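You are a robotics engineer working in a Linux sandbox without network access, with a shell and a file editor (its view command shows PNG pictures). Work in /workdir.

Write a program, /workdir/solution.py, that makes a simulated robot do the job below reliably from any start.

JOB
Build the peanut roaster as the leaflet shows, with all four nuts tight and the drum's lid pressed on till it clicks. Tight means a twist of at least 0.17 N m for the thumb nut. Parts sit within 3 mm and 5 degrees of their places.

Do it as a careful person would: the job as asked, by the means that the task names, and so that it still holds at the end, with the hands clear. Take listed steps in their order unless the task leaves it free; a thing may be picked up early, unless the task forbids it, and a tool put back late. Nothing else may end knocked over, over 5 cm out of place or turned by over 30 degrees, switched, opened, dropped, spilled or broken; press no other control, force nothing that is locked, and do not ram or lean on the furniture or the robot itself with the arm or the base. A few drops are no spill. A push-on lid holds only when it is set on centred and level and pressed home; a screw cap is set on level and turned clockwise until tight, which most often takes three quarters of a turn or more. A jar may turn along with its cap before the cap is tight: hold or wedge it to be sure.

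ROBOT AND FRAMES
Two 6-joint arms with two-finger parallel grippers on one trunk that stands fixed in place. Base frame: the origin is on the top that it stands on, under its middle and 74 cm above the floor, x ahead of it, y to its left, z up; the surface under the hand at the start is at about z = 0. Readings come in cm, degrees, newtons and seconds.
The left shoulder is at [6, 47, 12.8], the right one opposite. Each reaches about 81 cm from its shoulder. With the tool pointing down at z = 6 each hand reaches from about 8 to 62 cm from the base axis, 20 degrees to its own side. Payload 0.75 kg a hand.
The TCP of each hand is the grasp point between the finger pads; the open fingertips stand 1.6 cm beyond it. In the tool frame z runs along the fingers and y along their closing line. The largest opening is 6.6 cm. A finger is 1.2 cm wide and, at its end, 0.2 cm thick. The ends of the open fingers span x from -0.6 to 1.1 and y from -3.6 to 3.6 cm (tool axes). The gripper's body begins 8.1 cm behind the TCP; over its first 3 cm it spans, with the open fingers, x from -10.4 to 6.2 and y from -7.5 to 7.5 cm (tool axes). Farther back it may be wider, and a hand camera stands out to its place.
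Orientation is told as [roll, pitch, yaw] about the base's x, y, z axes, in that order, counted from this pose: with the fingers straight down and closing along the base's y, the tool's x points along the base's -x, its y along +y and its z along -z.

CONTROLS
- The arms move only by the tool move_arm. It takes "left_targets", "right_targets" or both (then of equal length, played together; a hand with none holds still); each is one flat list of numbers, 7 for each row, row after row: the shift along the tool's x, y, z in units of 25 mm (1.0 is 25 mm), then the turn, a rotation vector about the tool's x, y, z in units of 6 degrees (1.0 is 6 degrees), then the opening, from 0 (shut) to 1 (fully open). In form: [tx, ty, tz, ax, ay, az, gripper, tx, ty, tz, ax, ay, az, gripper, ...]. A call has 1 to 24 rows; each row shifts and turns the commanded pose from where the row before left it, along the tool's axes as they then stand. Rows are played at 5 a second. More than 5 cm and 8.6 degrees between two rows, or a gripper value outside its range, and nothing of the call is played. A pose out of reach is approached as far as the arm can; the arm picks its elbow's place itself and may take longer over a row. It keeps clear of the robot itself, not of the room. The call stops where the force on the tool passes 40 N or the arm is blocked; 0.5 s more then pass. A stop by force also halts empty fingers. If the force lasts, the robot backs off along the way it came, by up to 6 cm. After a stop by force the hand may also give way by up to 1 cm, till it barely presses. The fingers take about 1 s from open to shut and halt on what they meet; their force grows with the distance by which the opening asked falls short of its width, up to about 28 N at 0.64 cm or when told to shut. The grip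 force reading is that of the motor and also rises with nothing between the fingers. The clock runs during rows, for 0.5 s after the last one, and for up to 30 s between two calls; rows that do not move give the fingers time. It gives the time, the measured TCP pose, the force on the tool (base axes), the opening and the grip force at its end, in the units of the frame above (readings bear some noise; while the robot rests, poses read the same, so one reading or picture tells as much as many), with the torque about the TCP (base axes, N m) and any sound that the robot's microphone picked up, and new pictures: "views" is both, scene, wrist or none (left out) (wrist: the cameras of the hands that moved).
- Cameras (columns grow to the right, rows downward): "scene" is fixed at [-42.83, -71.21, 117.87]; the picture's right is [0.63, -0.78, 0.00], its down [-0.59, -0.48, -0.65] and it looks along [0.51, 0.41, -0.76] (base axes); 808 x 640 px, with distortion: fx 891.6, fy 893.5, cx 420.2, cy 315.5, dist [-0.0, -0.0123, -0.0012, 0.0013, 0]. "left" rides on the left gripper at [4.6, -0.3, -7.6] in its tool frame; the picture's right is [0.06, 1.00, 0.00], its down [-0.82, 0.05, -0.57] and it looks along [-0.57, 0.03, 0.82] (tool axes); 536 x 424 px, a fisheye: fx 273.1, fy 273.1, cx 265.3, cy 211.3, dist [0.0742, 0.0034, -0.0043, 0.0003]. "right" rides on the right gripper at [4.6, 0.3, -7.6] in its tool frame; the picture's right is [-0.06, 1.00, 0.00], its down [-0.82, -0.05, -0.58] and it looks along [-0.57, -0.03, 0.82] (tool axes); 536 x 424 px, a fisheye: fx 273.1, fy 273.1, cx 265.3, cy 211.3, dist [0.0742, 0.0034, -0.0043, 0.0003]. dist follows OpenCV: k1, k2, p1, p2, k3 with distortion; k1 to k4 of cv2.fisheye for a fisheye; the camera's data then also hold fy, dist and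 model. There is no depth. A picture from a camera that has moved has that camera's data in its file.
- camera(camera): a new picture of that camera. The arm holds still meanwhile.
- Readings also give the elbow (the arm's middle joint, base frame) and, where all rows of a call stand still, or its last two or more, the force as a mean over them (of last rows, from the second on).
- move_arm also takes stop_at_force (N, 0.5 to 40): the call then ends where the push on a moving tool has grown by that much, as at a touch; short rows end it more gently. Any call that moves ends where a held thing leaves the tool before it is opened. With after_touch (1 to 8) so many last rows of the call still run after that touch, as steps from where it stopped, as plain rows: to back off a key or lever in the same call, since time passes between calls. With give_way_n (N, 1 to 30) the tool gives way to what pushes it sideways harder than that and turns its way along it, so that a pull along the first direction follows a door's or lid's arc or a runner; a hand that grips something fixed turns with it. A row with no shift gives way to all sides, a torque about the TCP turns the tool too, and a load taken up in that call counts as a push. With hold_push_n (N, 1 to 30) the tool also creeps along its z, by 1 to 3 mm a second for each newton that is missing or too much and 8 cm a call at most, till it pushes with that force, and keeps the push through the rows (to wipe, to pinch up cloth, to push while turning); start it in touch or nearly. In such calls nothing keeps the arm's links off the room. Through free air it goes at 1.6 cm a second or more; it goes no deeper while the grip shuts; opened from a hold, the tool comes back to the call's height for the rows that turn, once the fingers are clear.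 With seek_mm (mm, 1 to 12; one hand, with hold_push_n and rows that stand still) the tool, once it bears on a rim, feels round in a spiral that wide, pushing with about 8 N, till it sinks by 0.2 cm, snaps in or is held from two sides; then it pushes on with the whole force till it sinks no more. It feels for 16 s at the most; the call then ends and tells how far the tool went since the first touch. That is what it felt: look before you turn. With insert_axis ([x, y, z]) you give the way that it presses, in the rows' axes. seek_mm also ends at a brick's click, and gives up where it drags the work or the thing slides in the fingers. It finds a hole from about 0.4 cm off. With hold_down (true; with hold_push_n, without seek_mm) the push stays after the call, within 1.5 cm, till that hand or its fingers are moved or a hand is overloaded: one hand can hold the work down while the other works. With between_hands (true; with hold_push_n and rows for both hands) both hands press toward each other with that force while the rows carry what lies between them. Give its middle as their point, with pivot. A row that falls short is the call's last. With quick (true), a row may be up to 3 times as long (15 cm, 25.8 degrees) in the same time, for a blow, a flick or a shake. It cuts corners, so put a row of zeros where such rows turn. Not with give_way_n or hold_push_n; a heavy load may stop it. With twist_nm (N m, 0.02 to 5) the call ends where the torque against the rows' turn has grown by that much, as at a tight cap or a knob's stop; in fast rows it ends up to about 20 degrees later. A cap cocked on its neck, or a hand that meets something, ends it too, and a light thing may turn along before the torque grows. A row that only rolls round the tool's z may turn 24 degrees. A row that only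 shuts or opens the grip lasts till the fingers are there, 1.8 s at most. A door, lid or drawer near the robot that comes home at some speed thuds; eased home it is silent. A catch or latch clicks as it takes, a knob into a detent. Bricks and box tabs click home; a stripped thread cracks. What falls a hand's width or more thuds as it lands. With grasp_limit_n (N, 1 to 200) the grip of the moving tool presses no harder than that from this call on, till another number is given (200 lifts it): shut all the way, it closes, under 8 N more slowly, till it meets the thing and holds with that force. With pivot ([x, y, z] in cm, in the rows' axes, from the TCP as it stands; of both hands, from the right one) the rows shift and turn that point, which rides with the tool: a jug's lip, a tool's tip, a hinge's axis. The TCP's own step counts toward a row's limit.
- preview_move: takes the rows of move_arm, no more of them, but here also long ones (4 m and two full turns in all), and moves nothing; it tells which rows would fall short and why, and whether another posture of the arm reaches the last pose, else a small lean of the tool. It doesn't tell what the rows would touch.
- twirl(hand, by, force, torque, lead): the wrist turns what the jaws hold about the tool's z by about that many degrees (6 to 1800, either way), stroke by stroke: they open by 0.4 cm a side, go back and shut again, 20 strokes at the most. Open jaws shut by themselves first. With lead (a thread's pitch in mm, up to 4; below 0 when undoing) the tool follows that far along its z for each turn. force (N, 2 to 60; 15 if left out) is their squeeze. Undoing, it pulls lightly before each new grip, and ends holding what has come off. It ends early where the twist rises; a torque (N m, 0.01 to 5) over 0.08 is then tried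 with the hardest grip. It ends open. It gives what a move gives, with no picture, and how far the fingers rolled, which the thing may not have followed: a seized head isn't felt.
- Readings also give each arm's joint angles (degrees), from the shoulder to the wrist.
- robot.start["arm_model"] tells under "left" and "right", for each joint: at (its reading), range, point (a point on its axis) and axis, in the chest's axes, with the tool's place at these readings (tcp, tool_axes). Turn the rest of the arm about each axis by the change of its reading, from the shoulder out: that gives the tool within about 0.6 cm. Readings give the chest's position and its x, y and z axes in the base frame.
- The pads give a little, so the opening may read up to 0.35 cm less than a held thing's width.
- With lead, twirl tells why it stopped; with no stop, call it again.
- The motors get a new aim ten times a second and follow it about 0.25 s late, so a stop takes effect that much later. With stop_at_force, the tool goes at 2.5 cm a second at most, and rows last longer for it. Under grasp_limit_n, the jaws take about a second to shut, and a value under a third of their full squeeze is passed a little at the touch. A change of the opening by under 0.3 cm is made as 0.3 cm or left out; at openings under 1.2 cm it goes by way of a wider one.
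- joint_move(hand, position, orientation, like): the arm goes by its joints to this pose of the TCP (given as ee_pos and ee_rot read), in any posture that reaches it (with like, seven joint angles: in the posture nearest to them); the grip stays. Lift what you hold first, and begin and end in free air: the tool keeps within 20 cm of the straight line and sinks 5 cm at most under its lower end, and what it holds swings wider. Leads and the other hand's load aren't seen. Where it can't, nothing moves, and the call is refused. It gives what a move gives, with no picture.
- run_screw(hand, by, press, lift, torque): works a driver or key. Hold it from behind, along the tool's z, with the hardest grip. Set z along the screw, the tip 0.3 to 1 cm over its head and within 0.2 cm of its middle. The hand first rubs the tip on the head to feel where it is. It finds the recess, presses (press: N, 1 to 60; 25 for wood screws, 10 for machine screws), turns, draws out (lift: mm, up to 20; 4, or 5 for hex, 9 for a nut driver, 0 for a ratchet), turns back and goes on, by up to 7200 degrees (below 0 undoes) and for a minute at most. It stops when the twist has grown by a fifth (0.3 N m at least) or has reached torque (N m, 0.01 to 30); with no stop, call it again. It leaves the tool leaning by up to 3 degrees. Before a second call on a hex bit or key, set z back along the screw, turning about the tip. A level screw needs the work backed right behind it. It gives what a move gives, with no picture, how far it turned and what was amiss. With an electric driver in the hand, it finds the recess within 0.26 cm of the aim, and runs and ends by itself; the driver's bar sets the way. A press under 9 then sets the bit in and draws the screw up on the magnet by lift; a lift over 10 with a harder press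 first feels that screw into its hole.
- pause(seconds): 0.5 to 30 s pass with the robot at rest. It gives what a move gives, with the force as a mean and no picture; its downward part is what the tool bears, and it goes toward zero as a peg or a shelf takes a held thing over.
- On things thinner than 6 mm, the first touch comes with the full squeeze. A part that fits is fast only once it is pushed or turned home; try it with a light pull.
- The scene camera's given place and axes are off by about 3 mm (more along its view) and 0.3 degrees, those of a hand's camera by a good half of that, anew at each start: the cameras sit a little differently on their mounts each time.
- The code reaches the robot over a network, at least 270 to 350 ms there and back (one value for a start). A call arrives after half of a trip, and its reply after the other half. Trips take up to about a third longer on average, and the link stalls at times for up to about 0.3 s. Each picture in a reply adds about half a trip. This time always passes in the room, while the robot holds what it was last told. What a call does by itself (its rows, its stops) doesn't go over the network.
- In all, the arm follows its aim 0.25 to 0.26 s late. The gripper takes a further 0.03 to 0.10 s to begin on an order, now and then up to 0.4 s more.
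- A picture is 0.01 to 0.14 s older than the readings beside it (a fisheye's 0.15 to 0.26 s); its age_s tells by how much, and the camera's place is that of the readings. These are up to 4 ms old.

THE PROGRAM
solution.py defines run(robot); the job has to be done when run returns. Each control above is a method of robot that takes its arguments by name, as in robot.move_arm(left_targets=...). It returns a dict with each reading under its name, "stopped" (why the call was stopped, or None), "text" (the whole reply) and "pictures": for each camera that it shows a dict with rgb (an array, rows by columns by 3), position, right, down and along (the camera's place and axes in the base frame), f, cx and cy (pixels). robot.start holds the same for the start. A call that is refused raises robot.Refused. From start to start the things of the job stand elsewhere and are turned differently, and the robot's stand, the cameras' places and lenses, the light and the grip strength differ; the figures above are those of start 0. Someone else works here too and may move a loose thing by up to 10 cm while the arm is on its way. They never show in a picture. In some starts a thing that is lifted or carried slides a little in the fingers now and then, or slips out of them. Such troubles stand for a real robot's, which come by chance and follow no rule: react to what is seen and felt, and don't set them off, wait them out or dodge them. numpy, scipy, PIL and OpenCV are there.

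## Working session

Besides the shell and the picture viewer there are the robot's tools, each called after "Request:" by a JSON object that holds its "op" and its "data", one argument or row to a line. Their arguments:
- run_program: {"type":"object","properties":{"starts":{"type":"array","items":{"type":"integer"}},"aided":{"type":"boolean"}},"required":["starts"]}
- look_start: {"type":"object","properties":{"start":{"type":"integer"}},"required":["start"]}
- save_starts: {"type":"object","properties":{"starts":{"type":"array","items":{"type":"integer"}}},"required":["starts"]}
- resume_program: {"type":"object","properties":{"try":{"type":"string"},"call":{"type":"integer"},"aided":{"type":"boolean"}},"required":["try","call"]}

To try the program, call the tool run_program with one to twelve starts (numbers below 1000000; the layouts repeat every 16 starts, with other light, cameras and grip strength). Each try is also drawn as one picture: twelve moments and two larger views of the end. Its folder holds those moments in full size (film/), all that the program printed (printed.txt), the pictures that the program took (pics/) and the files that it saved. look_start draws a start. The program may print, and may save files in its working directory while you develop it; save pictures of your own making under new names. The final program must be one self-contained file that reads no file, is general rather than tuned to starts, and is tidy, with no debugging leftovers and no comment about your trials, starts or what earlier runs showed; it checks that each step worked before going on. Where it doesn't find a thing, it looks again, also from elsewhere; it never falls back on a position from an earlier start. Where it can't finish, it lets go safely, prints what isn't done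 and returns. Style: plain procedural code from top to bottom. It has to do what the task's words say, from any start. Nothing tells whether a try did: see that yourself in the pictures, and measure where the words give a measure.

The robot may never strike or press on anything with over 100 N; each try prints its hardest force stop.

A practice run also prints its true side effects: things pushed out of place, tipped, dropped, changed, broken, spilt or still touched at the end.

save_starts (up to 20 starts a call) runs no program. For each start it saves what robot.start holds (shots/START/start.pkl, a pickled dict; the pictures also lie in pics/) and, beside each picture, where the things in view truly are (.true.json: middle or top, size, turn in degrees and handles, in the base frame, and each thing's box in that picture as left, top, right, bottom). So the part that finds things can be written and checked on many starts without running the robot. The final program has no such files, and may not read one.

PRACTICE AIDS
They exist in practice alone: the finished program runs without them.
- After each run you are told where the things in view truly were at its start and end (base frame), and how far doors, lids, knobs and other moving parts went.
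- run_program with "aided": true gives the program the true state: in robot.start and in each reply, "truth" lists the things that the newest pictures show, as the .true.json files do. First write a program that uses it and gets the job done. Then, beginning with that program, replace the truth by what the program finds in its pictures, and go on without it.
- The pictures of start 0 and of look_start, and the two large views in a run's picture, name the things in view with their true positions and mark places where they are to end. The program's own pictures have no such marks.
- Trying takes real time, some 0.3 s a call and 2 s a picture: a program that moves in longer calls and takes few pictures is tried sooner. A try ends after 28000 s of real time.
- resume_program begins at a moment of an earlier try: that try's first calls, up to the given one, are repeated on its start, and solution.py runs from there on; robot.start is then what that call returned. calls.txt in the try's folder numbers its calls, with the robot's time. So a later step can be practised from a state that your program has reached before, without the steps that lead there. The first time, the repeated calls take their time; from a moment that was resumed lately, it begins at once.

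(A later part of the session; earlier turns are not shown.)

```bash
cd /workdir && cat src/h_plan.py
```

```text
# ---------------------------------------------------------------- room and routes

PARK = np.array([10.0, -15, 105, 0, 90, 0])


def other_hand(hand):
    return HANDS[1 - HANDS.index(hand)]


def body_of(thing):
    return body(SHAPES[thing["kind"]], thing["pose"])


def arm_bodies(hand, q):
    """The arm at these joint readings, with what it holds."""
    arm = ARMS[hand]
    tool = true_tool(arm["errors"], hand, q)
    bodies = hand_bodies(tool, max(arm["opening"], arm["held"]["width"] if arm["held"] else 0)) + link_bodies(hand, q)
    return bodies + ([body(SHAPES[arm["held"]["part"]["kind"]], tool @ arm["held"]["grip"])] if arm["held"] else [])


def surroundings(*leave_out):
    """Everything but the arms, what they hold and the things to leave out."""
    leave_out += tuple(arm["held"]["part"] for arm in ARMS.values() if arm["held"])
    fixed = [(TABLE, np.eye(4)), (BACK_WALL, np.eye(4)), (POLE, np.eye(4)), (WALL, shift(y=WORLD["edge"] + 2.5))]
    fixed += [(ARM_FOOT, shift(*SHOULDERS[hand][:2])) for hand in HANDS]
    return [body(*item) for item in fixed] + [body_of(thing) for thing in WORLD["things"] if not any(thing is out for out in leave_out)]


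def obstacles_for(hand):
    return surroundings() + arm_bodies(other_hand(hand), read_joints(other_hand(hand)))


def strain(q, tools):
    """How awkward these joint readings and tool poses are; endless where the arm cannot take them."""
    lean = np.arccos(np.clip(-tools[..., 2, 2], -1, 1))
    near_limits = np.exp((JOINT_LOW - q) / 7) + np.exp((q - JOINT_HIGH) / 7)
    cost = lean ** 2 + near_limits @ [1, 1, 2, 1, 2, 1] + (q[..., 3] / 120) ** 2 + (q[..., 5] / 300) ** 2
    return np.where(within_reach(q), cost, np.inf)


def lifted(hand, q, height):
    """Joint readings that have the tool so much higher, drawn in toward the shoulder as far as that takes."""
    tool = true_tool(ARMS[hand]["errors"], hand, q)
    inward = unit((SHOULDERS[hand] - tool[:3, 3]) * [1, 1, 0])
    for pull in np.arange(0, 1.5 * height, 1.0):
        higher = joints_to(hand, shift(*(height * UP + pull * inward)) @ tool)
        if within_reach(higher) and np.abs(higher - q).max() < 70:
            return higher
    return q


def is_clear(hand, corners, obstacles, margin, end_margins):
    """Whether the way through the corners keeps its distance, which may be less near its ends."""
    steps = [corners[0]] + short_rows(hand, corners[0], corners[1:], stride=max(1.5, margin), turn=8)
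    places = np.array([tool_at(hand, q)[:3, 3] for q in steps])
    gone = np.r_[0, np.cumsum(norm(np.diff(places, axis=0), axis=1))]
    needs = np.minimum(margin, np.minimum(0.6 * end_margins[0] + 0.15 * gone, 0.6 * end_margins[1] + 0.15 * (gone[-1] - gone)))
    order = np.argsort(np.arange(len(steps)) % 4, kind="stable")
    return all(clearance(arm_bodies(hand, steps[i]), obstacles, needs[i]) >= needs[i] for i in order)


def route(hand, goal):
    """Corners of a free way for the arm to the joint readings goal."""
    start, obstacles = read_joints(hand), obstacles_for(hand)
    end_margins = [clearance(arm_bodies(hand, q), obstacles, 3) for q in (start, goal)]
    end_margins = [margin if margin > 0 else margin / 0.5 - 0.1 for margin in end_margins]
    chance = np.random.default_rng(0)
    for margin in (3.0, 1.5, 0.8):
        ways = [[]] + [[lifted(hand, start, a), lifted(hand, goal, b)] for a, b in ((4, 4), (8, 8), (4, 12), (12, 4), (14, 14), (22, 22))]
        for _ in range(12 if margin > 1 else 60):
            ends = [lifted(hand, q, chance.uniform(3, 14)) for q in (start, goal)]
            middle = (start + goal + PARK * SIGNS[hand] * 2) / 4 + chance.normal(size=6) * [15, 12, 12, 20, 20, 20]
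            ways.append([ends[0], np.clip(middle, JOINT_LOW + 3, JOINT_HIGH - 3), ends[1]])
        for way in ways:
            if is_clear(hand, [start] + way + [goal], obstacles, margin, end_margins):
                return way + [goal]
    raise Trouble("no free way for the %s arm" % hand)


# ---------------------------------------------------------------- grasps

LIFT = 5.0
ENTRY = {"pan": 0.3, "bar": 0.6, "long": 5.2, "short": 5.2, "bridge": 2.0, "nut": 0.6, "bearing": 2.25, "drum": 1.6, "lid": 0.75}


def pinches(points, closing, width, depths, cost=0.0, tilts=range(-180, 180, 15), final=True, middle=0.35):
    """Grasps that close along one direction at these points of a part, with the tips so deep beyond them."""
    closing, found = np.array(closing, float), []
    down = -UP if closing[2] == 0 else np.array([0.0, 1.0, 0.0])
    for point in points:
        for way in (closing, -closing):
            upright = pose(point, np.c_[np.cross(way, down), way, down])
            found += [{"frame": upright @ spin(y=tilt) @ shift(-middle, 0, depth - 1.5), "width": width, "final": final,
                       "cost": cost + 0.03 * point[0] ** 2 + 1.5 * (depths[0] - depth) + 0.5 * np.radians(tilt if final else 0) ** 2}
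                      for tilt in tilts for depth in depths]
    return found


def all_grasps():
    x_axis, y_axis, z_axis = np.eye(3)
    around = [spin(z=yaw)[:3, 0] for yaw in range(0, 180, 15)]
    leaning, along = range(-60, 61, 10), (0, -1.8, 1.8, -3.4, 3.4)
    grasps = {
        "bar": pinches([(x, 0, 1.2) for x in along], y_axis, 0.8, (0.7, 0.35, -0.05))
        + pinches([(x, 0, 1.0) for x in along], z_axis, 2.0, (0.2, 0), final=False)
        + pinches([(x, 0, 1.21) for x in (-4.45, 4.45)], z_axis, 1.58, (0.2, 0), final=False),
        "pan": pinches([(x, y, 1.3) for x in (0, -3.2, 3.2) for y in (-4.25, 4.25)], y_axis, 0.3, (0.65,), tilts=leaning)
        + pinches([(x, 0, 1.3) for x in (-7.1, 7.1)], x_axis, 0.3, (0.65,), tilts=leaning),
        "bridge": pinches([(0, 0, 2.9)], y_axis, 1.36, (1.0,)) + pinches([(0, 0, 4.4)], x_axis, 4.14, (0.9, 0.4), 0.2),
        "bearing": pinches([(0, 0, 0.65)], y_axis, 2.2, (0.4,), tilts=range(-120, 121, 15))
        + pinches([(0, 0, 1.6)], x_axis, 2.2, (0.8, 0.3), 1.0, final=False)
        + pinches([(-1.1, 0, 1.8), (1.1, 0, 1.8)], y_axis, 2.2, (0.5,), 1.0, final=False),
        "nut": [grasp for way in around for grasp in pinches([(0, 0, 1.0)], way, 2.4, (0.45,), tilts=[0], middle=0.3)
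                + pinches([(0, 0, 0.95)], way, 2.4, (0.4,), 0.2, [tilt for tilt in range(-180, 180, 10) if tilt], False)],
        "lid": [grasp for way in around for grasp in pinches([(0, 0, 1.95)], way, 1.4, (0.6,), tilts=leaning)
                + pinches([(0, 0, 0.6)], way, 4.62, (0.3,), 1.0, range(-180, 180, 30), False)],
        "drum": [grasp for way in around for grasp in pinches([(0, 0, 5.15)], way, 4.06, (0.7, 0.3), abs(way[1]), range(-90, 91, 10))]}
    for kind, places in (("long", along), ("short", (0, -1.5, 1.5, -3, 3))):
        grasps[kind] = (pinches([(x, 0, 4.0) for x in places], y_axis, 0.3, (1.1,))
                        + pinches([(x, 0, 2.55) for x in places], z_axis, 5.1, (0.03,), final=False))
    return grasps


GRASPS = all_grasps()


def grasp_costs(hand, frame, grasps):
    """What it costs the hand to hold a part at this pose by each of the grasps, and to lift it."""
    tools = frame @ np.array([grasp["frame"] for grasp in grasps])
    low, high = joints_to(hand, tools), joints_to(hand, shift(z=LIFT) @ tools)
    cost = (strain(low, tools) + strain(high, tools)) / 2
    return np.where((np.abs(high - low).max(axis=1) < 30) & (tools[:, 2, 2] < -0.15), cost, np.inf)


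def grasp_room(hand, kind, frame, grasp, obstacles, spare_widths):
    """The cost of the hand's nearness to other things in this grasp, and the best opening of its fingers."""
    tool, best = frame @ grasp["frame"], (np.inf, None)
    links = link_bodies(hand, joints_to(hand, tool))
    for spare in spare_widths:
        opening = min(grasp["width"] + spare, OPEN)
        least = clearance(hand_bodies(tool, opening), obstacles, 0.3)
        if least > 0.06 and clearance(hand_bodies(tool, opening), [body(SHAPES[kind], frame)], 0.1) > 0.05:
            above = min(clearance(hand_bodies(shift(z=rise) @ tool, opening) + links, obstacles, 1.0) for rise in (0.8, 2.5, LIFT))
            if above > 0.1:
                best = min(best, (0.03 / least + 0.4 / above + 0.8 / spare - 0.9, opening))
            if above > 0.8:
                break
    return best


def cheapest(costs, extra_cost, best=np.inf, slack=0.05):
    """About the least sum, if under best, of a known cost and an extra one that is dear to work out, and its place in costs."""
    where = None
    for flat in np.argsort(costs, axis=None):
        at = np.unravel_index(flat, costs.shape)
        if costs[at] >= best - slack:
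            break
        total = costs[at] + extra_cost(*at)
        if total < best:
            best, where = total, at
    return best, where


def remembered(function):
    known = {}
    return lambda *key: known[key] if key in known else known.setdefault(key, function(*key))


def picks_of(hand, part, frame):
    """The grasps by which the hand holds the part or might take it at this pose, their costs and a check of their room."""
    held, kind = ARMS[hand]["held"], part["kind"]
    if frame is None:
        grasps = [dict(held, frame=inv(held["grip"]))] if held else []
        return grasps, np.zeros(len(grasps)), lambda number: (0.0, None)
    grasps, obstacles = GRASPS[kind], surroundings(part)
    costs = grasp_costs(hand, frame, grasps) + [grasp["cost"] for grasp in grasps]
    return grasps, costs, remembered(lambda number: grasp_room(hand, kind, frame, grasps[number], obstacles, (2.2, 1.4, 0.8)))


def places_of(hand, part, grasps, targets, final):
    """The costs of setting the part down at each target by each grasp, and a check of their room."""
    obstacles = surroundings(part)
    costs = np.array([grasp_costs(hand, target, grasps) for target in targets])
    if final:
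        frames = shift(z=ENTRY[part["kind"]]) @ np.array([grasp["frame"] for grasp in grasps])
        elbows = np.array([joints_to(hand, target @ frames)[:, 2] for target in targets])
        costs = 2 * costs + np.exp((52 - elbows) / 14) + np.where([grasp["final"] for grasp in grasps], 0, np.inf)
    return costs, remembered(lambda t, g: grasp_room(hand, part["kind"], targets[t], grasps[g], obstacles, (1.4, 0.8)))


def plan_direct(part, frame, targets, final):
    """The best way for one hand to take the part from the frame (None: it is held) to one of the targets."""
    best = {"cost": np.inf}
    for hand in HANDS:
        grasps, pick_costs, pick_room = picks_of(hand, part, frame)
        if np.isfinite(pick_costs).any():
            costs, place_room = places_of(hand, part, grasps, targets, final)
            cost, at = cheapest(costs + pick_costs, lambda t, g: pick_room(g)[0] + (place_room(t, g)[0] if pick_room(g)[0] < np.inf else 0), best["cost"])
            if at:
                best = {"cost": cost, "hand": hand, "grasp": grasps[at[1]], "opening": pick_room(at[1])[1],
                        "target": targets[at[0]], "release": place_room(*at)[1], "final": final}
    return best


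def free_spots(part, count):
    """Places on the bare table, within reach of both arms, where there is room for the part and the fingers."""
    obstacles, radius = surroundings(part)[1:], SHAPES[part["kind"]]["radius"]
    probe = make_shape([lathe([(radius, 0.2), (radius, 3)], sides=12)], spacing=1)
    worth = {}
    for place in FLOOR[20:100:3, 96:178:3].reshape(-1, 3):
        reach = max(norm((place - SHOULDERS[hand])[:2]) for hand in HANDS)
        room = clearance([body(probe, pose(place))], obstacles, 4.5)
        if room > 1:
            worth[tuple(place)] = room - 0.4 * max(reach - 52, 0) - 0.3 * max(15 - place[0], 0) - 0.02 * reach
    found = []
    for place in sorted(worth, key=worth.get, reverse=True):
        if len(found) < count and all(norm(np.subtract(place, other)) > 4 for other in found):
            found.append(place)
    return found


def plan_stopover(part, frame, targets):
    """The best way to set the part down where it can be taken to its targets, or else where it lies more as it should."""
    kind, best = part["kind"], {"cost": np.inf}
    if kind == "drum":
        rolled = [plan_direct(part, frame, [targets[0] @ spin(x=side * roll)], False) for roll in (15, 30, 45, 60) for side in (-1, 1)]
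        return min((dict(plan, cost=plan["cost"] + number, seated=True) for number, plan in enumerate(rolled)), key=lambda plan: plan["cost"])
    rests = {"nut": [spin(x=tilt) for tilt in (0, 20, 42, 90)], "lid": [spin(x=tilt) for tilt in (0, 25)],
             "bearing": [np.eye(4), spin(x=15), spin(x=-15), spin(x=90), spin(x=-90), spin(y=90), spin(y=-90)]}.get(kind, [np.eye(4)])
    for rest in rests:
        for place in free_spots(part, 3):
            stops = [resting(kind, spin(z=yaw) @ rest, place, 0) for yaw in range(0, 360, 30)]
            while stops:
                plan = plan_direct(part, frame, stops, False)
                if plan["cost"] >= best["cost"]:
                    break
                stops = [stop for stop in stops if stop is not plan["target"]]
                settled = resting(kind, spin(z=heading(plan["target"][:3, 0])), place, 0) if rest[2, 2] > 0.9 else plan["target"]
                plan["cost"] += min(plan_direct(part, settled, targets, True)["cost"], 50)
                best = min(best, plan, key=lambda plan: plan["cost"])
                if plan["cost"] < 50 or kind in ("nut", "lid"):
                    break
        if best["cost"] < np.inf:
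            break
    return best


def plan_meeting(kind, giver, given, taken):
    """The best pose in the air for a part that the giver holds by one grasp and the other hand is to take by another."""
    taker, obstacles = other_hand(giver), surroundings()
    hands = hand_bodies(given["frame"], given["width"] + 1.5)
    room = min(clearance(hand_bodies(taken["frame"] @ shift(z=-back), min(taken["width"] + spare, OPEN)), hands, 1.5)
               for back, spare in ((0, 0), (0, 2), (2.5, 2), (5, OPEN)))
    if room < 0.5 or clearance(hand_bodies(taken["frame"], min(taken["width"] + 1, OPEN)), [body(SHAPES[kind], np.eye(4))], 0.1) < 0.05:
        return np.inf, None
    frames = MEETINGS @ shift(*-SHAPES[kind]["middle"])
    tools = {giver: frames @ given["frame"], taker: frames @ taken["frame"]}
    joints = {hand: joints_to(hand, tools[hand]) for hand in HANDS}
    costs = sum(strain(joints[hand], tools[hand]) + strain(joints_to(hand, tools[hand] @ shift(z=-6)), tools[hand]) for hand in HANDS) / 4

    def crowding(number):
        arms = [hand_bodies(tools[hand][number], 2) + link_bodies(hand, joints[hand][number]) for hand in HANDS]
        free = min(clearance(arms[0] + arms[1], obstacles, 2), clearance(arms[0][2:], arms[1][3:], 2), clearance(arms[0][3:], arms[1], 2))
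        return 0 if free >= 2 else np.inf

    cost, at = cheapest(costs, crowding, 4)
    return (cost + 2 / room, frames[at]) if at else (np.inf, None)


MEETINGS = np.array([pose(place, turn) for place in ((22, 0, 24), (30, 0, 26)) for turn in Rotation.random(1500, random_state=0).as_matrix()])


def plan_handover(part, frame, targets):
    """The best way to pass the part through the air to the hand that sets it down, or failing that just to the other hand."""
    kind, best = part["kind"], {"cost": np.inf}
    for giver in HANDS:
        grasps, pick_costs, pick_room = picks_of(giver, part, frame)
        if not np.isfinite(pick_costs).any():
            continue
        choices = GRASPS[kind]
        costs, place_room = places_of(other_hand(giver), part, choices, targets, True)
        take_costs = np.minimum(costs.min(axis=0), [30 if grasp["final"] else 40 for grasp in choices]) + [grasp["cost"] for grasp in choices]
        apart = True
        for back, least in ((-1, 3), (10, 14)):
            given, taken = ([apply(grasp["frame"], [0, 0, -back]) for grasp in each] for each in (grasps, choices))
            apart = apart & (norm(np.array(given)[:, None] - taken, axis=2) > least)
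        meeting = remembered(lambda g, t: plan_meeting(kind, giver, grasps[g], choices[t]))

        def extra_cost(g, t):
            cost = pick_room(g)[0]
            cost += place_room(costs[:, t].argmin(), t)[0] if cost < np.inf and costs[:, t].min() < 30 else 0
            return cost + meeting(g, t)[0] - 1.5 if cost < np.inf else cost

        cost, at = cheapest(np.where(apart, pick_costs[:, None] + take_costs, np.inf), extra_cost, best["cost"], 0.4)
        if at:
            best = {"cost": cost, "hand": giver, "grasp": grasps[at[0]], "opening": pick_room(at[0])[1],
                    "meeting": meeting(*at)[1], "taken": choices[at[1]]}
    return best


def holder_of(part):
    return next((hand for hand in HANDS if ARMS[hand]["held"] and ARMS[hand]["held"]["part"] is part), None)


def plan_for(part, targets):
    """The next leg of the part's way to one of the targets."""
    frame = None if holder_of(part) else part["pose"]
    plan = plan_direct(part, frame, targets, True)
    if plan["cost"] > 12:
        detour = (plan_handover if part["kind"] in ("bar", "long", "short") else plan_stopover)(part, frame, targets)
        plan = min(plan, dict(detour, cost=detour["cost"] + 6), key=lambda plan: plan["cost"])
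    return plan


def loose_parts(kind):
    return [thing for thing in WORLD["things"] if thing["kind"] == kind and "seat" not in thing and not thing.get("lost")]


def easiest(kind, targets):
    """The loose part of this kind that is best taken next, and the plan for it."""
    best, chosen = {"cost": np.inf}, None
    for planner in (lambda part: plan_direct(part, part["pose"], targets, True), lambda part: plan_for(part, targets)):
        for part in sorted(loose_parts(kind), key=lambda part: norm(part["pose"][:3, 3] - targets[0][:3, 3])):
            plan = planner(part)
            if plan["cost"] < best["cost"]:
                best, chosen = plan, part
            if best["cost"] < 12:
                return chosen, best
    return chosen, best


def seats_in_order():
    """For each step of the leaflet, the kind of part and its pose on the base."""
    ends, posts = (POST_X, -POST_X), [(x, y) for x in (POST_X, -POST_X) for y in (POST_Y, -POST_Y)]
    return ([("pan", shift(z=1))] + [("bar", shift(x, 0, 1.98) @ spin(z=90)) for x in (4.8, 1.6, -1.6, -4.8)]
            + [("long", shift(0, y, 1)) for y in (POST_Y, -POST_Y)] + [("short", shift(x, 0, 1) @ spin(z=90)) for x in ends[::-1]]
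            + [("bridge", shift(x, 0, 6.2) @ spin(z=90)) for x in ends[::-1]] + [("nut", shift(x, y, 7.6)) for x, y in posts]
            + [("bearing", shift(x, 0, 9.97) @ spin(z=90)) for x in ends] + [("drum", shift(z=11.15)), ("lid", shift(z=16.3))])


def targets_for(kind, seat):
    """The poses in which a part of this kind sits in the seat."""
    step = {"drum": 360, "nut": 15, "lid": 15}.get(kind, 180)
    return [seat @ spin(z=yaw) for yaw in range(0, 360, step)]
```

```bash
cd /workdir && cat src/g_find.py; cat dev/state.py dev/logwrap.py dev/cache.py dev/x5.py dev/mock.py dev/mk.sh dev/n.sh
```

```text
# ---------------------------------------------------------------- finding things by colour and outline

COLOURS = {"base": "dark", "bar": "dark", "pan": "steel", "drum": "steel", "long": "blue", "short": "blue", "bridge": "red",
           "bearing": "brass", "nut": "brass", "lid": "brass", "cradle": "wood", "rack": "wood", "leaflet": "paper"}
# Limits of the logarithms of red over green, blue over green and green, counted from those of the table.
HUES = {"dark": (0.035, 0.24, -0.16, 0.14, -9, -0.36), "steel": (0.04, 0.17, -0.12, 0.1, -0.65, 9),
        "blue": (-9, 0.03, 0.12, 9, -9, 9), "red": (0.5, 9, -0.3, 9, -9, 9), "brass": (0.1, 9, -9, -0.54, -9, 9),
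        "wood": (0.17, 0.45, -0.52, -0.14, -9, 9), "paper": (0.04, 0.2, -0.15, 0.1, 0.05, 9),
        "table": (-0.1, 0.04, -0.08, 0.06, -0.9, 9)}
FIXTURES = ("base", "cradle", "rack", "leaflet")
RESTS = {"bar": [np.eye(4), spin(x=90), spin(x=-90), spin(x=180)], "pan": [np.eye(4)],
         "long": [np.eye(4), spin(x=90), spin(x=-90)], "short": [np.eye(4), spin(x=90), spin(x=-90)],
         "bridge": [np.eye(4), spin(x=86), spin(x=-86)], "lid": [np.eye(4), spin(x=135)],
         "bearing": [np.eye(4), spin(x=180)] + [spin(x=turn) for turn in (-90, 90)] + [spin(y=turn) for turn in (-90, 90)],
         "nut": [spin(x=turn) for turn in range(-135, 181, 45)],
         "drum": [spin(x=roll) for roll in (0, -25, 25, -55, 55)]}
COUNTS = {"drum": 1, "pan": 1, "long": 2, "short": 2, "bridge": 2, "lid": 1, "bearing": 2, "nut": 4, "bar": 4}
FLOOR = np.stack(np.meshgrid(np.arange(0, 72, 0.5), np.arange(-68, 68, 0.5), 0.0, indexing="ij"), axis=-1)[:, :, 0]


def hue_of(view):
    levels = np.log(cv2.GaussianBlur(view["lens"]["rgb"].astype(np.float32), (0, 0), 0.8) + 8)
    return cv2.transform(levels, np.float32([[1, -1, 0], [0, -1, 1], [0, 1, 0]]))


def learn_table_colour(views):
    """Note how one camera shows the table, which fills most of its views."""
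    points, samples = FLOOR[20::4, 20:-20:4].reshape(-1, 3), []
    for view in views:
        pixels = pixels_of(view, points)
        x, y = pixels[in_picture(view, pixels, 20) & unhidden(view, points, ())].astype(int).T
        samples.append(hue_of(view)[y, x])
    samples = np.vstack(samples)
    greenish = samples[samples[:, 0] < np.percentile(samples[:, 0], 45)]
    alike = np.abs(samples - np.median(greenish, axis=0))[:, :2].max(axis=1) < 0.04
    TABLE_HUES[views[0]["hand"]] = np.median(samples[alike], axis=0)


def colour_map(view, colour):
    """From 0 to 1, how well each pixel has this colour."""
    if "colours" not in view:
        hue, view["colours"] = hue_of(view) - TABLE_HUES[view["hand"]], {}
        for name, limits in HUES.items():
            margin = np.minimum(hue - np.float32(limits[::2]), np.float32(limits[1::2]) - hue) / np.float32([0.04, 0.05, 0.25])
            view["colours"][name] = (255 * np.clip(0.5 + margin.min(axis=2), 0, 1)).astype(np.uint8)
    return view["colours"][colour] / np.float32(255)


def evidence(view, colour, known):
    """1 where the view shows this colour, -1 where it shows another, 0 where it shows the robot or a known thing."""
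    covered = view.setdefault("covered", {})
    if "robot" not in covered:
        robot = view["robot"] + [(ARM_FOOT, shift(*SHOULDERS[hand][:2])) for hand in HANDS]
        covered["robot"] = np.any([grown(silhouette(view, *item), 3) for item in robot], axis=0)
    blind = covered["robot"].copy()
    for thing in known:
        key = thing["pose"].tobytes()
        if COLOURS[thing["kind"]] != "wood":
            if key not in covered:
                outline = grown(silhouette(view, SHAPES[thing["kind"]], thing["pose"]), 2) > 0
                covered[key] = outline & ((colour_map(view, COLOURS[thing["kind"]]) > 0.2) | (thing["kind"] in ("leaflet", "drum")))
            blind |= covered[key]
    return (2 * colour_map(view, colour) - 1) * ~blind


def agreement(views, maps, height):
    """For each place over the floor plan, how far the views agree that it has the colour."""
    sums, weights = 0, 0.7
    for view, colour in zip(views, maps):
        pixels = pixels_of(view, FLOOR + [0, 0, height]).astype(np.float32)
        votes = cv2.remap(colour, pixels, None, cv2.INTER_LINEAR) * in_picture(view, pixels, 12)
        sums, weights = sums + votes, weights + np.abs(votes)
    return sums / weights


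def find_table_edge(views):
    """How far to the left the table goes."""
    table = agreement(views, [evidence(view, "table", []) for view in views], 0)[30:-10].mean(axis=0)
    return FLOOR[0, np.argmax(np.cumsum(np.where(FLOOR[0, :, 1] < 50, 1, table))), 1]


def spots(views, maps, known, heights, size, count):
    """The places on the table where a patch of about this size has the colour, the best first."""
    usable = (FLOOR[..., 1] < WORLD["edge"]) & (np.min([norm(FLOOR - SHOULDERS[hand], axis=2) for hand in HANDS], axis=0) < 70)
    usable &= norm(FLOOR, axis=2) > 7
    for leaflet in (thing for thing in known if thing["kind"] == "leaflet"):
        x, y, _ = np.moveaxis(apply(inv(leaflet["pose"]), FLOOR), 2, 0)
        usable &= (x < -0.5) | (np.abs(y) > 21.5)
    layers = [np.maximum(agreement(views, maps, height), 0) * usable for height in heights]
    layers = [cv2.GaussianBlur(layer, (0, 0), size) - 0.7 * cv2.GaussianBlur(layer, (0, 0), 2.5 * size) for layer in layers]
    best, level, found = np.max(layers, axis=0), np.argmax(layers, axis=0), []
    while len(found) < count and best.max() > 0.03:
        at = np.unravel_index(best.argmax(), best.shape)
        found.append(FLOOR[at] + [0, 0, heights[level[at]]])
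        best[norm(FLOOR - FLOOR[at], axis=2) < 1 + min(1.5 * size, 2.5)] = 0
    return found


def best_views(views, place, radius, count):
    """The numbers of the views that show most of a ball round the place."""
    points = place + radius * 0.7 * box(-1, 1, -1, 1, 0, 0.3)
    worth = [np.mean(in_picture(view, pixels_of(view, points), 10) & unhidden(view, points, ())) ** 2
             * view["lens"]["f"] * (view["camera"][2, 3] - place[2]) / np.sum((view["camera"][:3, 3] - place) ** 2) for view in views]
    return [i for i in np.argsort(worth)[::-1][:count] if worth[i] > 0.5]


def colour_fit(views, maps, shape, frame):
    """How far the colour fills the shape's outline and stops there."""
    sums = np.zeros((2, 2))
    for view, colour in zip(views, maps):
        inside = silhouette(view, shape, frame)
        for row, mask in zip(sums, (inside, grown(inside, 4) - grown(inside, 1))):
            votes = colour[mask > 0]
            row += votes.sum(), np.abs(votes).sum() + 0.15 * len(votes) + 1
    return sums[0, 0] / sums[0, 1] - 0.5 * sums[1, 0] / sums[1, 1]


def resting(kind, turn, place, ground):
    """The pose of a thing turned so, with its middle over the place and its lowest point (the drum: its axis) at this height."""
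    corners = np.zeros((1, 3)) if kind == "drum" else apply(turn, SHAPES[kind]["corners"])
    x, y, _ = (corners.min(axis=0) + corners.max(axis=0)) / 2
    return shift(place[0] - x, place[1] - y, ground - corners[:, 2].min()) @ turn


def blockers_near(things, place, reach):
    return [(SHAPES[thing["kind"]], thing["pose"]) for thing in things
            if norm(apply(thing["pose"], SHAPES[thing["kind"]]["middle"]) - place) < reach + SHAPES[thing["kind"]]["radius"]]


def squared(kind, frame):
    """The same pose, with a round part turned about its own axis till its x axis lies level."""
    if kind not in ("nut", "lid") or frame[2, 2] > 0.995:
        return frame
    level = unit(np.cross(UP, frame[:3, 2]))
    return pose(frame[:3, 3], np.c_[level, np.cross(frame[:3, 2], level), frame[:3, 2]])


def judge(kind, frame, views, maps, known, spreads=(3, 2, 2, 1.5, 1, 1)):
    """Fit a thing of this kind from a pose near its own, and tell how convincing that is."""
    shape = SHAPES[kind]
    doubt = [1, 1, 0.03, 0.1, 0.1, 5] if kind in FIXTURES else [1, 1, 1, 12, 12, 12]
    fit = fit_shape(views, shape, frame, doubt, blockers_near(known, frame[:3, 3], shape["radius"] + 8), spreads)
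    fit["pose"] = squared(kind, fit["pose"])
    sunk = max(0.0, -0.3 - apply(fit["pose"], shape["corners"])[:, 2].min())
    return dict(fit, kind=kind, merit=fit["score"] + 0.3 * colour_fit(views, maps, shape, fit["pose"]) - 0.2 * sunk - 0.04 * (fit["pose"][2, 2] < -0.4))


def search_near(kind, place, views, maps, known, turns, grounds):
    """The likeliest pose of a thing of this kind near the place."""
    shape = SHAPES[kind]
    chosen = best_views(views, place, min(shape["radius"], 8), 10 if kind == "drum" else 6)
    if not chosen:
        return {"merit": -1.0}
    views, maps, rises = [views[i] for i in chosen], [maps[i] for i in chosen], np.array(grounds) - grounds[0]
    rough = [slide_jointly(views[:4], maps, shape, resting(kind, turn, place, grounds[0]), 1 + min(0.45 * shape["radius"], 4), rises)
             for turn in turns]
    fine, twist = [], min(20 / shape["radius"], 5)
    for _, frame in sorted(rough, key=lambda found: -found[0])[:6]:
        middle = apply(frame, shape["middle"])
        turned = [shift(*middle) @ spin(z=yaw) @ shift(*-middle) @ frame for yaw in (-twist, 0, twist)]
        fine.append(max((slide_jointly(views, maps, shape, start, 1.3, (-0.5, 0, 0.5)) for start in turned), key=lambda found: found[0]))
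    fits = [judge(kind, frame, views, maps, known) for _, frame in sorted(fine, key=lambda found: -found[0])[:3]]
    best = max(fits, key=lambda fit: fit["merit"])
    if kind == "drum":
        best = max(best, judge(kind, best["pose"] @ spin(z=180), views, maps, known), key=lambda fit: fit["merit"])
    return best


def turns_of(kind):
    """The ways in which a part may lie."""
    step = 30 if kind in ("nut", "lid") else 15 if kind == "bearing" else 10
    round_about = kind in ("nut", "lid")
    return [spin(z=yaw) @ rest for rest in RESTS[kind] for yaw in range(0, 360 if kind == "lid" else 180, step)
            if yaw == 0 or not round_about or abs(rest[2, 2]) < 0.99]


def find_parts(kind, count, views, known, hints=()):
    """Up to so many parts of a kind that are none of the known things."""
    shape, found, tried = SHAPES[kind], [], {}
    heights = {"drum": (5, 8), "long": (0.5, 2.5, 4.5), "short": (0.5, 2.5, 4.5)}.get(kind, (0.8, 1.7, 2.6))
    size = 1.3 if kind == "bar" else 0.6 * shape["radius"] ** 0.8
    grounds = (4.3, 5.3, 6.5, 7.8) if kind == "drum" else (0, 0.5, 1)
    while len(found) < count:
        maps = [evidence(view, COLOURS[kind], known + found) for view in views]
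        best = {"merit": FOUND - 0.08 * (kind == "drum")}
        for place in list(hints) + spots(views, maps, known, heights, size, count - len(found) + 7):
            key = tuple(place)
            if key not in tried:
                tried[key] = search_near(kind, place, views, maps, known + found, turns_of(kind), grounds)
            fit = tried[key]
            if fit["merit"] > best["merit"] and is_apart(fit, known + found):
                best = fit
            if best["merit"] > SURE - 0.15 * (kind == "drum"):
                break
        if "pose" not in best:
            break
        found.append(best)
    return found


def is_apart(thing, others):
    """Whether the thing does not lie deep in one of the others."""
    shape = SHAPES[thing["kind"]]
    for other in others:
        points = apply(inv(other["pose"]) @ thing["pose"], shape["skin"])
        if np.mean(depth_outside(SHAPES[other["kind"]], points) < (0.15 if COLOURS[other["kind"]] == COLOURS[thing["kind"]] else -0.1)) > 0.4:
            return False
    return True


def find_board(kind, side, views, known):
    """The wooden board on this side."""
    maps = [evidence(view, "wood", known) for view in views]
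    wood = ((agreement(views, maps, 1) > -0.3) * (side * FLOOR[..., 1] > 0)).astype(np.float32)
    offsets, guesses = FLOOR[:101, :101] - FLOOR[50, 50], []
    for yaw in range(-45, 45):
        beyond = (np.abs(apply(spin(z=-yaw), offsets)) - SHAPES[kind]["corners"].max(axis=0))[..., :2].max(axis=2)
        merits = cv2.filter2D(wood, -1, (np.clip(-2 * beyond, -1, 1) * (np.abs(beyond) < 3)).astype(np.float32), borderType=cv2.BORDER_CONSTANT)
        guesses.append((merits.max(), pose(FLOOR[np.unravel_index(merits.argmax(), merits.shape)]) @ spin(z=yaw)))
    frame = max(guesses, key=lambda guess: guess[0])[1]
    chosen = best_views(views, frame[:3, 3], 10, 8)
    views, maps = [views[i] for i in chosen], [maps[i] for i in chosen]
    return judge(kind, slide_jointly(views, maps, SHAPES[kind], frame, 0.6, [0])[1], views, maps, known)


def find_leaflet(views, known):
    maps = [evidence(view, "paper", known) for view in views]
    return search_near("leaflet", np.array([60.0, 1, 12]), views, maps, known, [spin(z=yaw) for yaw in range(-20, 21, 4)], [0])


def find_racked_panels(rack, views, known):
    """The panels that stand in the rack's slots."""
    panels = [{"kind": kind, "pose": rack["pose"] @ shift(x, y, 1)} for kind, x, y in RACK_SLOTS]
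    for _ in range(2):
        for number, panel in enumerate(panels):
            others = known + panels[:number] + panels[number + 1:]
            near = [views[i] for i in best_views(views, panel["pose"][:3, 3] + 3 * UP, 6, 6)]
            maps = [evidence(view, "blue", others) for view in near]
            blockers = blockers_near(others, panel["pose"][:3, 3], 12)
            frame = slide_jointly(near, maps, SHAPES[panel["kind"]], panel["pose"], 0.6, [0], blockers)[1]
            panels[number] = judge(panel["kind"], frame, near, maps, others)
    return [panel for panel in panels if panel["merit"] > FOUND - 0.08]


TABLE_HUES = {}
FOUND, SURE = 0.58, 0.78


def tru(hand, p=None):
    p = p or ARMS[hand]["held"]["part"]
    ts = [t for t in ROBOT["reply"].get("truth") or [] if norm(np.array(t["centre"]) - apply(p["pose"], SHAPES[p["kind"]]["middle"])) < 1.2 and "base" not in t["name"]]
    return (ts[0]["foot_top_z"], ts[0]["tilt"], ts[0]["yaw"]) if ts else ""


def state_key():
    import hashlib
    r = ROBOT["reply"]
    return "/workdir/cache/st_%s.pkl" % hashlib.md5(repr([r["time"], r["left_ee_pos"], r["right_ee_pos"]]).encode()).hexdigest()[:12]


def checkpoint(tag):
    import pickle
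    call("pause", seconds=0.5)
    arms = {h: {k: v for k, v in ARMS[h].items() if k != "optics"} for h in HANDS}
    lens = {h: {k: v for k, v in ARMS[h]["optics"]["lens"].items() if k != "rgb"} for h in HANDS}
    WORLD["time"] = ROBOT["reply"]["time"]
    pickle.dump((WORLD, arms, TABLE_HUES, lens, tag), open(state_key(), "wb"))
    note("CHECKPOINT", tag)


def begin(robot):
    """-> tag of the checkpoint resumed from, or None"""
    import pickle
    if robot.start["time"] > 0.2:
        ROBOT.update(link=robot, reply=robot.start)
        import glob
        states = [pickle.load(open(f, "rb")) for f in glob.glob("/workdir/cache/st_*.pkl")]
        w, arms, hues, lens, tag = min(states, key=lambda s: sum(np.abs(s[1][h]["aim"] - read_joints(h)).sum() for h in HANDS) + abs(s[0].get("time", robot.start["time"] + 2) - robot.start["time"]))
        WORLD.update(w); TABLE_HUES.update(hues); ARMS.update(arms)
        for h in HANDS: ARMS[h]["optics"] = make_view(dict(lens[h], rgb=np.zeros((424, 536, 3), np.uint8)))
        return tag
    connect(robot)
    cached_survey()


# ---- development log
import pickle, time, traceback
DEVLOG = {"calls": [], "notes": []}
class Logged:
    def __init__(self, robot):
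        self.robot, self.start, self.Refused = robot, robot.start, robot.Refused
        DEVLOG["start"] = self.strip(robot.start)
    def strip(self, r):
        return dict(r, pictures={c: {k: v for k, v in p.items() if k != "rgb"} for c, p in (r.get("pictures") or {}).items()})
    def __getattr__(self, name):
        def f(**kw):
            try:
                r = getattr(self.robot, name)(**kw)
            except self.Refused as e:
                DEVLOG["calls"].append((name, kw, {"refused": str(e)})); note("REFUSED", name, str(e)[:300]); raise
            DEVLOG["calls"].append((name, kw, self.strip(r)))
            if r.get("stopped"): note("STOPPED", name, r["stopped"])
            return r
        return f
def note(*words):
    np.set_printoptions(suppress=True, linewidth=250, precision=2)
    line = "[%d %.0fs] " % (len(DEVLOG["calls"]), ROBOT["reply"]["time"]) + " ".join(("%.2f" % w) if isinstance(w, float) else str(w) for w in words)
    DEVLOG["notes"].append(line)
    with open("notes.txt", "a") as f: f.write(line + "\n")
real_run = run
def run(robot):
    t0 = time.time()
    try:
        real_run(Logged(robot))
    except Exception:
        print(traceback.format_exc()[-1500:])
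    finally:
        pickle.dump(DEVLOG, open("log.pkl", "wb")); print("real %.0f cpu %.0f" % (time.time() - t0, time.process_time()))


def cached_survey():
    import pickle, os, hashlib
    s = ROBOT["reply"]
    key = hashlib.md5(repr([list(s["pictures"][c]["position"]) for c in ("scene", "left", "right")] + [s["pictures"]["scene"]["f"]]).encode()).hexdigest()[:10]
    f = "/workdir/cache/%s.pkl" % key
    if os.path.exists(f):
        w, arms, hues = pickle.load(open(f, "rb"))
        WORLD.update(w); TABLE_HUES.update(hues)
        for h in HANDS: ARMS[h].update(arms[h])
        drive({hand: [PARK * SIGNS[hand]] for hand in HANDS})
    else:
        survey()
        data = (WORLD, {h: {k: ARMS[h][k] for k in ("mount", "errors")} for h in HANDS}, TABLE_HUES)
        pickle.dump(data, open("survey.pkl", "wb"))
        try: pickle.dump(data, open(f, "wb"))
        except Exception as e: print("no cache", e)
    WORLD["key"] = key
    print(key, " ".join("%s%.2f" % (t["kind"][:3], t.get("merit", 0)) for t in WORLD["things"]))


def run(robot):
    tag = begin(robot)
    order = seats_in_order()
    for kind, seat in order[9:11] + ([order[13]] if WORLD["key"][:3] in ("a92", "de8") else order[15:]):
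        part = mount(kind, seat)
        if kind == "nut":
            tighten(part)
        checkpoint(("done", kind))
    for hand in HANDS:
        travel(hand, PARK * SIGNS[hand])
"""Runs solution.py on an ideal robot with stubbed vision, to catch slips in the code: mock.py <start with cached survey>"""
import sys,pickle,os,time,traceback,numpy as np
st=int(sys.argv[1]);os.makedirs('/tmp/mock',exist_ok=True);os.chdir('/tmp/mock')
if os.path.exists('notes.txt'): os.remove('notes.txt')
G={};exec(compile(open('/workdir/solution.py').read(),'solution.py','exec'),G);globals().update({k:v for k,v in G.items() if k[:2]!='__'})
start=pickle.load(open(f'/workdir/shots/{st}/start.pkl','rb'))
class Mock:
    class Refused(Exception): pass
    def __init__(s):
        s.start=start;s.T={h:read_tool(start,h) for h in HANDS};s.w={h:6.6 for h in HANDS};s.t=0
    def reply(s,dt):
        s.t+=dt;r=dict(start,time=s.t,stopped=None,text='chest axes',pictures={},truth=[])
        for h in HANDS:
            q=joints_for(h,s.T[h]);q=q+droop(h,q,ARMS[h]['way']);T=tool_at(h,q)
            r[h+'_ee_pos']=T[:3,3].tolist();r[h+'_ee_rot']=Rotation.from_matrix(T[:3,:3]@DOWN).as_euler('xyz',degrees=True).tolist();r[h+'_grip_width']=s.w[h]
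        s.last=r;return r
    def move_arm(s,**k):
        for h in HANDS:
            if h+'_targets' in k:
                rows=np.array(k[h+'_targets']).reshape(-1,7);assert 1<=len(rows)<=24
                for row in rows:
                    d=row[:6]*ROW_UNITS
                    assert norm(d[:3])<=5 and (norm(d[3:])<=8.6 or (norm(d[:5])<1e-6 and abs(d[5])<=24)) and 0<=row[6]<=1,row
                    s.T[h]=s.T[h]@step_pose(d);w=row[6]*6.6
                    if w<0.1:
                        f=sys._getframe()
                        while f and 'grasp' not in f.f_locals: f=f.f_back
                        w=(ARMS[h]['held']['width'] if ARMS[h]['held'] else f.f_locals['grasp'].get('width',2.4) if f else 2.4)-0.05
                    s.w[h]=w
        return s.reply(len(rows)/5+.8)
    def joint_move(s,hand,position,orientation,like=None):
        s.T[hand]=pose(position,Rotation.from_euler('xyz',orientation,degrees=True).as_matrix()@DOWN);return s.reply(1)
    def pause(s,seconds): return s.reply(seconds)
    def twirl(s,**k): return s.reply(10)
    def camera(s,camera):
        p=dict(start['pictures'][camera])
        if camera!='scene':
            C=read_tool(s.last,camera)@ARMS[camera]['told mount'];p.update(position=C[:3,3],right=C[:3,0],down=C[:3,1],along=C[:3,2])
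        return {'pictures':{camera:p}}
real_fit=G['fit_shape']
def fake_fit(views,shape,frame,doubt,blockers=(),spreads=(1,),prior=None,axes=np.eye(3)):
    r=real_fit(views,shape,frame,doubt,blockers,(1,),prior,axes);return dict(r,pose=frame if prior is None else prior,score=0.75)
G['fit_shape']=fake_fit;G['slide_jointly']=lambda views,maps,shape,frame,*a,**k:(0.5,frame);G['colour_fit']=lambda *a:0.8
if len(sys.argv)>2: exec(open(sys.argv[2]).read())
G['run'](Mock())
#!/bin/sh
cd /workdir; dev/build.sh src/[a-y]_*.py dev/cache.py dev/state.py "$@" dev/logwrap.py
#!/bin/sh
# compact notes
grep -v -E '  cam | base |  off' /workdir/runs/$1/notes.txt | sed -E 's/ +/ /g; s/\[ /[/g; s/ \]/]/g; s/ aim-q.* dq/ dq/' | cut -c1-${2:-200}
```

```bash
cd /workdir && dev/n.sh 016_start4 170 | tail -70; ls runs/016_start4 runs/016_start4/pics | head -20
```

```text
[1 3s] PICK bridge right [39.68 -33.78 1.14] 2.44 final
[3 6s] look bridge merit 0.91 0.58 moved [0.02 0.02 -0.11 0.46 0.1 0.48]
[6 11s] look bridge merit 0.91 0.61 moved [0. 0.03 0.07 -0.09 0. -0.29]
[6 11s] reach bridge [0.14 -0.16 -0.11 0.25 -0.37 -0.28] [0.4, 0.9, 2.2]
[7 14s] shut bridge 4.15 32.80
[11 24s] q [61.27 37.53 54.53 14.84 61.91 -34.16]
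[13 24s] held bridge 0.55 2733 grip change [-0.02 -0.02 -0.01 -0.16 0.5 0.05]
[14 30s] near [0.03 0.15 2.6 0.29 0.03 0.07] [-0.12 -0.22 0.7 0.55 -0.33 -0.07]
[15 32s] slide None 1.55 -> [-0.01 0.01 1.58 -0.5 0.59 -0.14] F [0.5, 1.5, 1.1] dq [-0.03 0.76 0.34 -0.02 -0.19 0.15] ([7.7, 13.8], 1, -87.0)
[17 32s] held bridge 0.56 2702 grip change [0.02 0.02 -0.01 -0.16 0.02 0.04]
[17 32s] ENDS [1.5 1.65]
[18 36s] home [0.05 0.01 0.04 -0.04 0.11 -0.14] [4.2, 8.2, 1.5] ([6.2, 12.2], 0, -87.0)
[22 39s] RESULT bridge 0.56 0.92 1900 [0.07 0. 0.01 0.37 0.07 -0.09]
[23 42s] CHECKPOINT ('done', 'bridge')
[23 42s] PICK bridge right [48.51 -38.15 1.01] 0.39 final
[25 45s] look bridge merit 0.95 0.57 moved [0.01 0.04 0.08 0.16 -0.04 0.24]
[28 50s] look bridge merit 0.94 0.57 moved [0.07 -0.04 0.06 0.08 -1.39 -0.2]
[28 50s] reach bridge [0.01 -0. -0.02 -0.16 -1.45 -0.42] [1.4, 0.5, 2.4]
[29 52s] shut bridge 1.33 33.20
[30 52s] STOPPED move_arm stopped in row 5 (right hand): the held thing left the tool; the commanded pose is now the measured one
[30 54s] TROUBLE the bridge slipped out
[38 64s] FOUND bridge 0.97 [48.72 -38.03 1.08] tilt 0.17
[38 64s] PICK bridge right [48.72 -38.03 1.08] 0.39 final
[40 72s] look bridge merit 0.96 0.58 moved [-0.02 -0.01 0.04 0.44 -0.01 0.33]
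[43 77s] look bridge merit 0.94 0.58 moved [-0.03 -0.02 -0.02 0.09 0.79 -0.1]
[43 77s] reach bridge [-0.02 0.01 -0.07 0.41 0.81 -0.39] [0.3, -0.6, 2.8]
[44 79s] shut bridge 1.33 32.80
[48 88s] q [55.73 24.56 75.11 -1.37 80.84 54.57]
[50 88s] held bridge 0.60 1600 grip change [0. -0.03 0.01 -0.54 1.4 0.65]
[51 93s] near [-0.17 0.16 2.45 0.31 0.08 -0.19] [0.04 -0.67 0.29 -0.02 -0.53 0.15]
[52 96s] slide None 1.55 -> [-0.13 0.14 1.99 0.41 -0.13 -0.52] F [-4.4, -5.4, 10.2] dq [-0. 0.34 0.36 0.1 -0.49 0.31] ([8.1, 14.2], 1, -87.0)
[53 97s] slide [0. 0.25 0.] 1.55 -> [-0.12 0.14 1.98 0.61 -0.23 -0.51] F [-0.6, 0.6, 6.5] dq [0.03 0.17 -0.25 -0.03 0.3 0.03] ([8.1, 14.2], 1, -87.0)
[54 99s] slide [0. -0.25 0.] 1.55 -> [0.07 -0.05 1.15 0.24 -1.29 0.28] F [0.3, -0.1, 1.1] dq [-0.2 0.72 0.46 1.07 -0.84 -1.21] ([7.3, 13.4], 1, -86.0)
[56 99s] held bridge 0.60 1582 grip change [0.02 0.01 -0.05 0.31 -0.56 0.19]
[56 99s] ENDS [1.27 1.13]
[57 103s] home [-0.1 0.04 0.02 -0.2 0.32 -0.06] [1.3, 0.1, 14.9] ([6.2, 12.2], 0, -87.0)
[61 106s] RESULT bridge 0.57 1.14 1612 [-0.02 0.07 0.05 0.22 -0.15 0.2]
[62 109s] CHECKPOINT ('done', 'bridge')
[62 109s] PICK bearing left [35.34 22.01 0.99] 6.67 stopover
[64 115s] look bearing merit 0.86 0.52 moved [0.11 0.02 -0.1 -0.91 -0.63 -0.65]
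[67 119s] look bearing merit 0.90 0.52 moved [0.03 0. 0.03 -0.38 0.73 0.27]
[67 119s] reach bearing [0.07 -0.09 -0.13 -0.32 -0.97 0.51] [1.6, 0.2, 2.7]
[68 122s] shut bearing 2.14 33.30
[73 135s] PICK bearing right [16. -0.5 0.] 0.47 final
[76 144s] look bearing merit 0.65 0.38 moved [0.72 -0.59 -0.03 0.58 3.46 -3.1]
[79 149s] look bearing merit -0.07 0.06 moved [-0.18 -0.36 0.02 0.63 -0.28 0.23]
[80 152s] TROUBLE the bearing was not where it had been seen
[87 160s] FOUND bearing 0.80 [11.79 -5.86 -0.05] tilt 0.36
[87 160s] PICK bearing right [11.79 -5.86 -0.05] 2.56 final
[87 160s] TROUBLE no free way for the right arm
[87 160s] PICK bearing right [11.79 -5.86 -0.05] 2.56 final
[87 160s] TROUBLE no free way for the right arm
[87 160s] PICK bearing right [11.79 -5.86 -0.05] 2.56 final
[87 160s] TROUBLE no free way for the right arm
[87 160s] PICK bearing right [11.79 -5.86 -0.05] 2.56 final
[87 160s] TROUBLE no free way for the right arm
[87 160s] PICK bearing right [11.79 -5.86 -0.05] 2.56 final
[87 160s] TROUBLE no free way for the right arm
[87 160s] PICK bearing right [11.79 -5.86 -0.05] 2.56 final
[87 160s] TROUBLE no free way for the right arm
[87 160s] PICK bearing right [11.79 -5.86 -0.05] 2.56 final
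[87 160s] TROUBLE no free way for the right arm
[87 160s] PICK bearing right [11.79 -5.86 -0.05] 2.56 final
[87 160s] TROUBLE no free way for the right arm
runs/016_start4:
calls.txt
film
film.png
log.pkl
notes.txt
pics
printed.txt
solution.py

runs/016_start4/pics:
000_left.json
000_left.png
000_right.json
000_right.png
000_scene.json
000_scene.png
004_right.json
004_right.png
007_right.json
```

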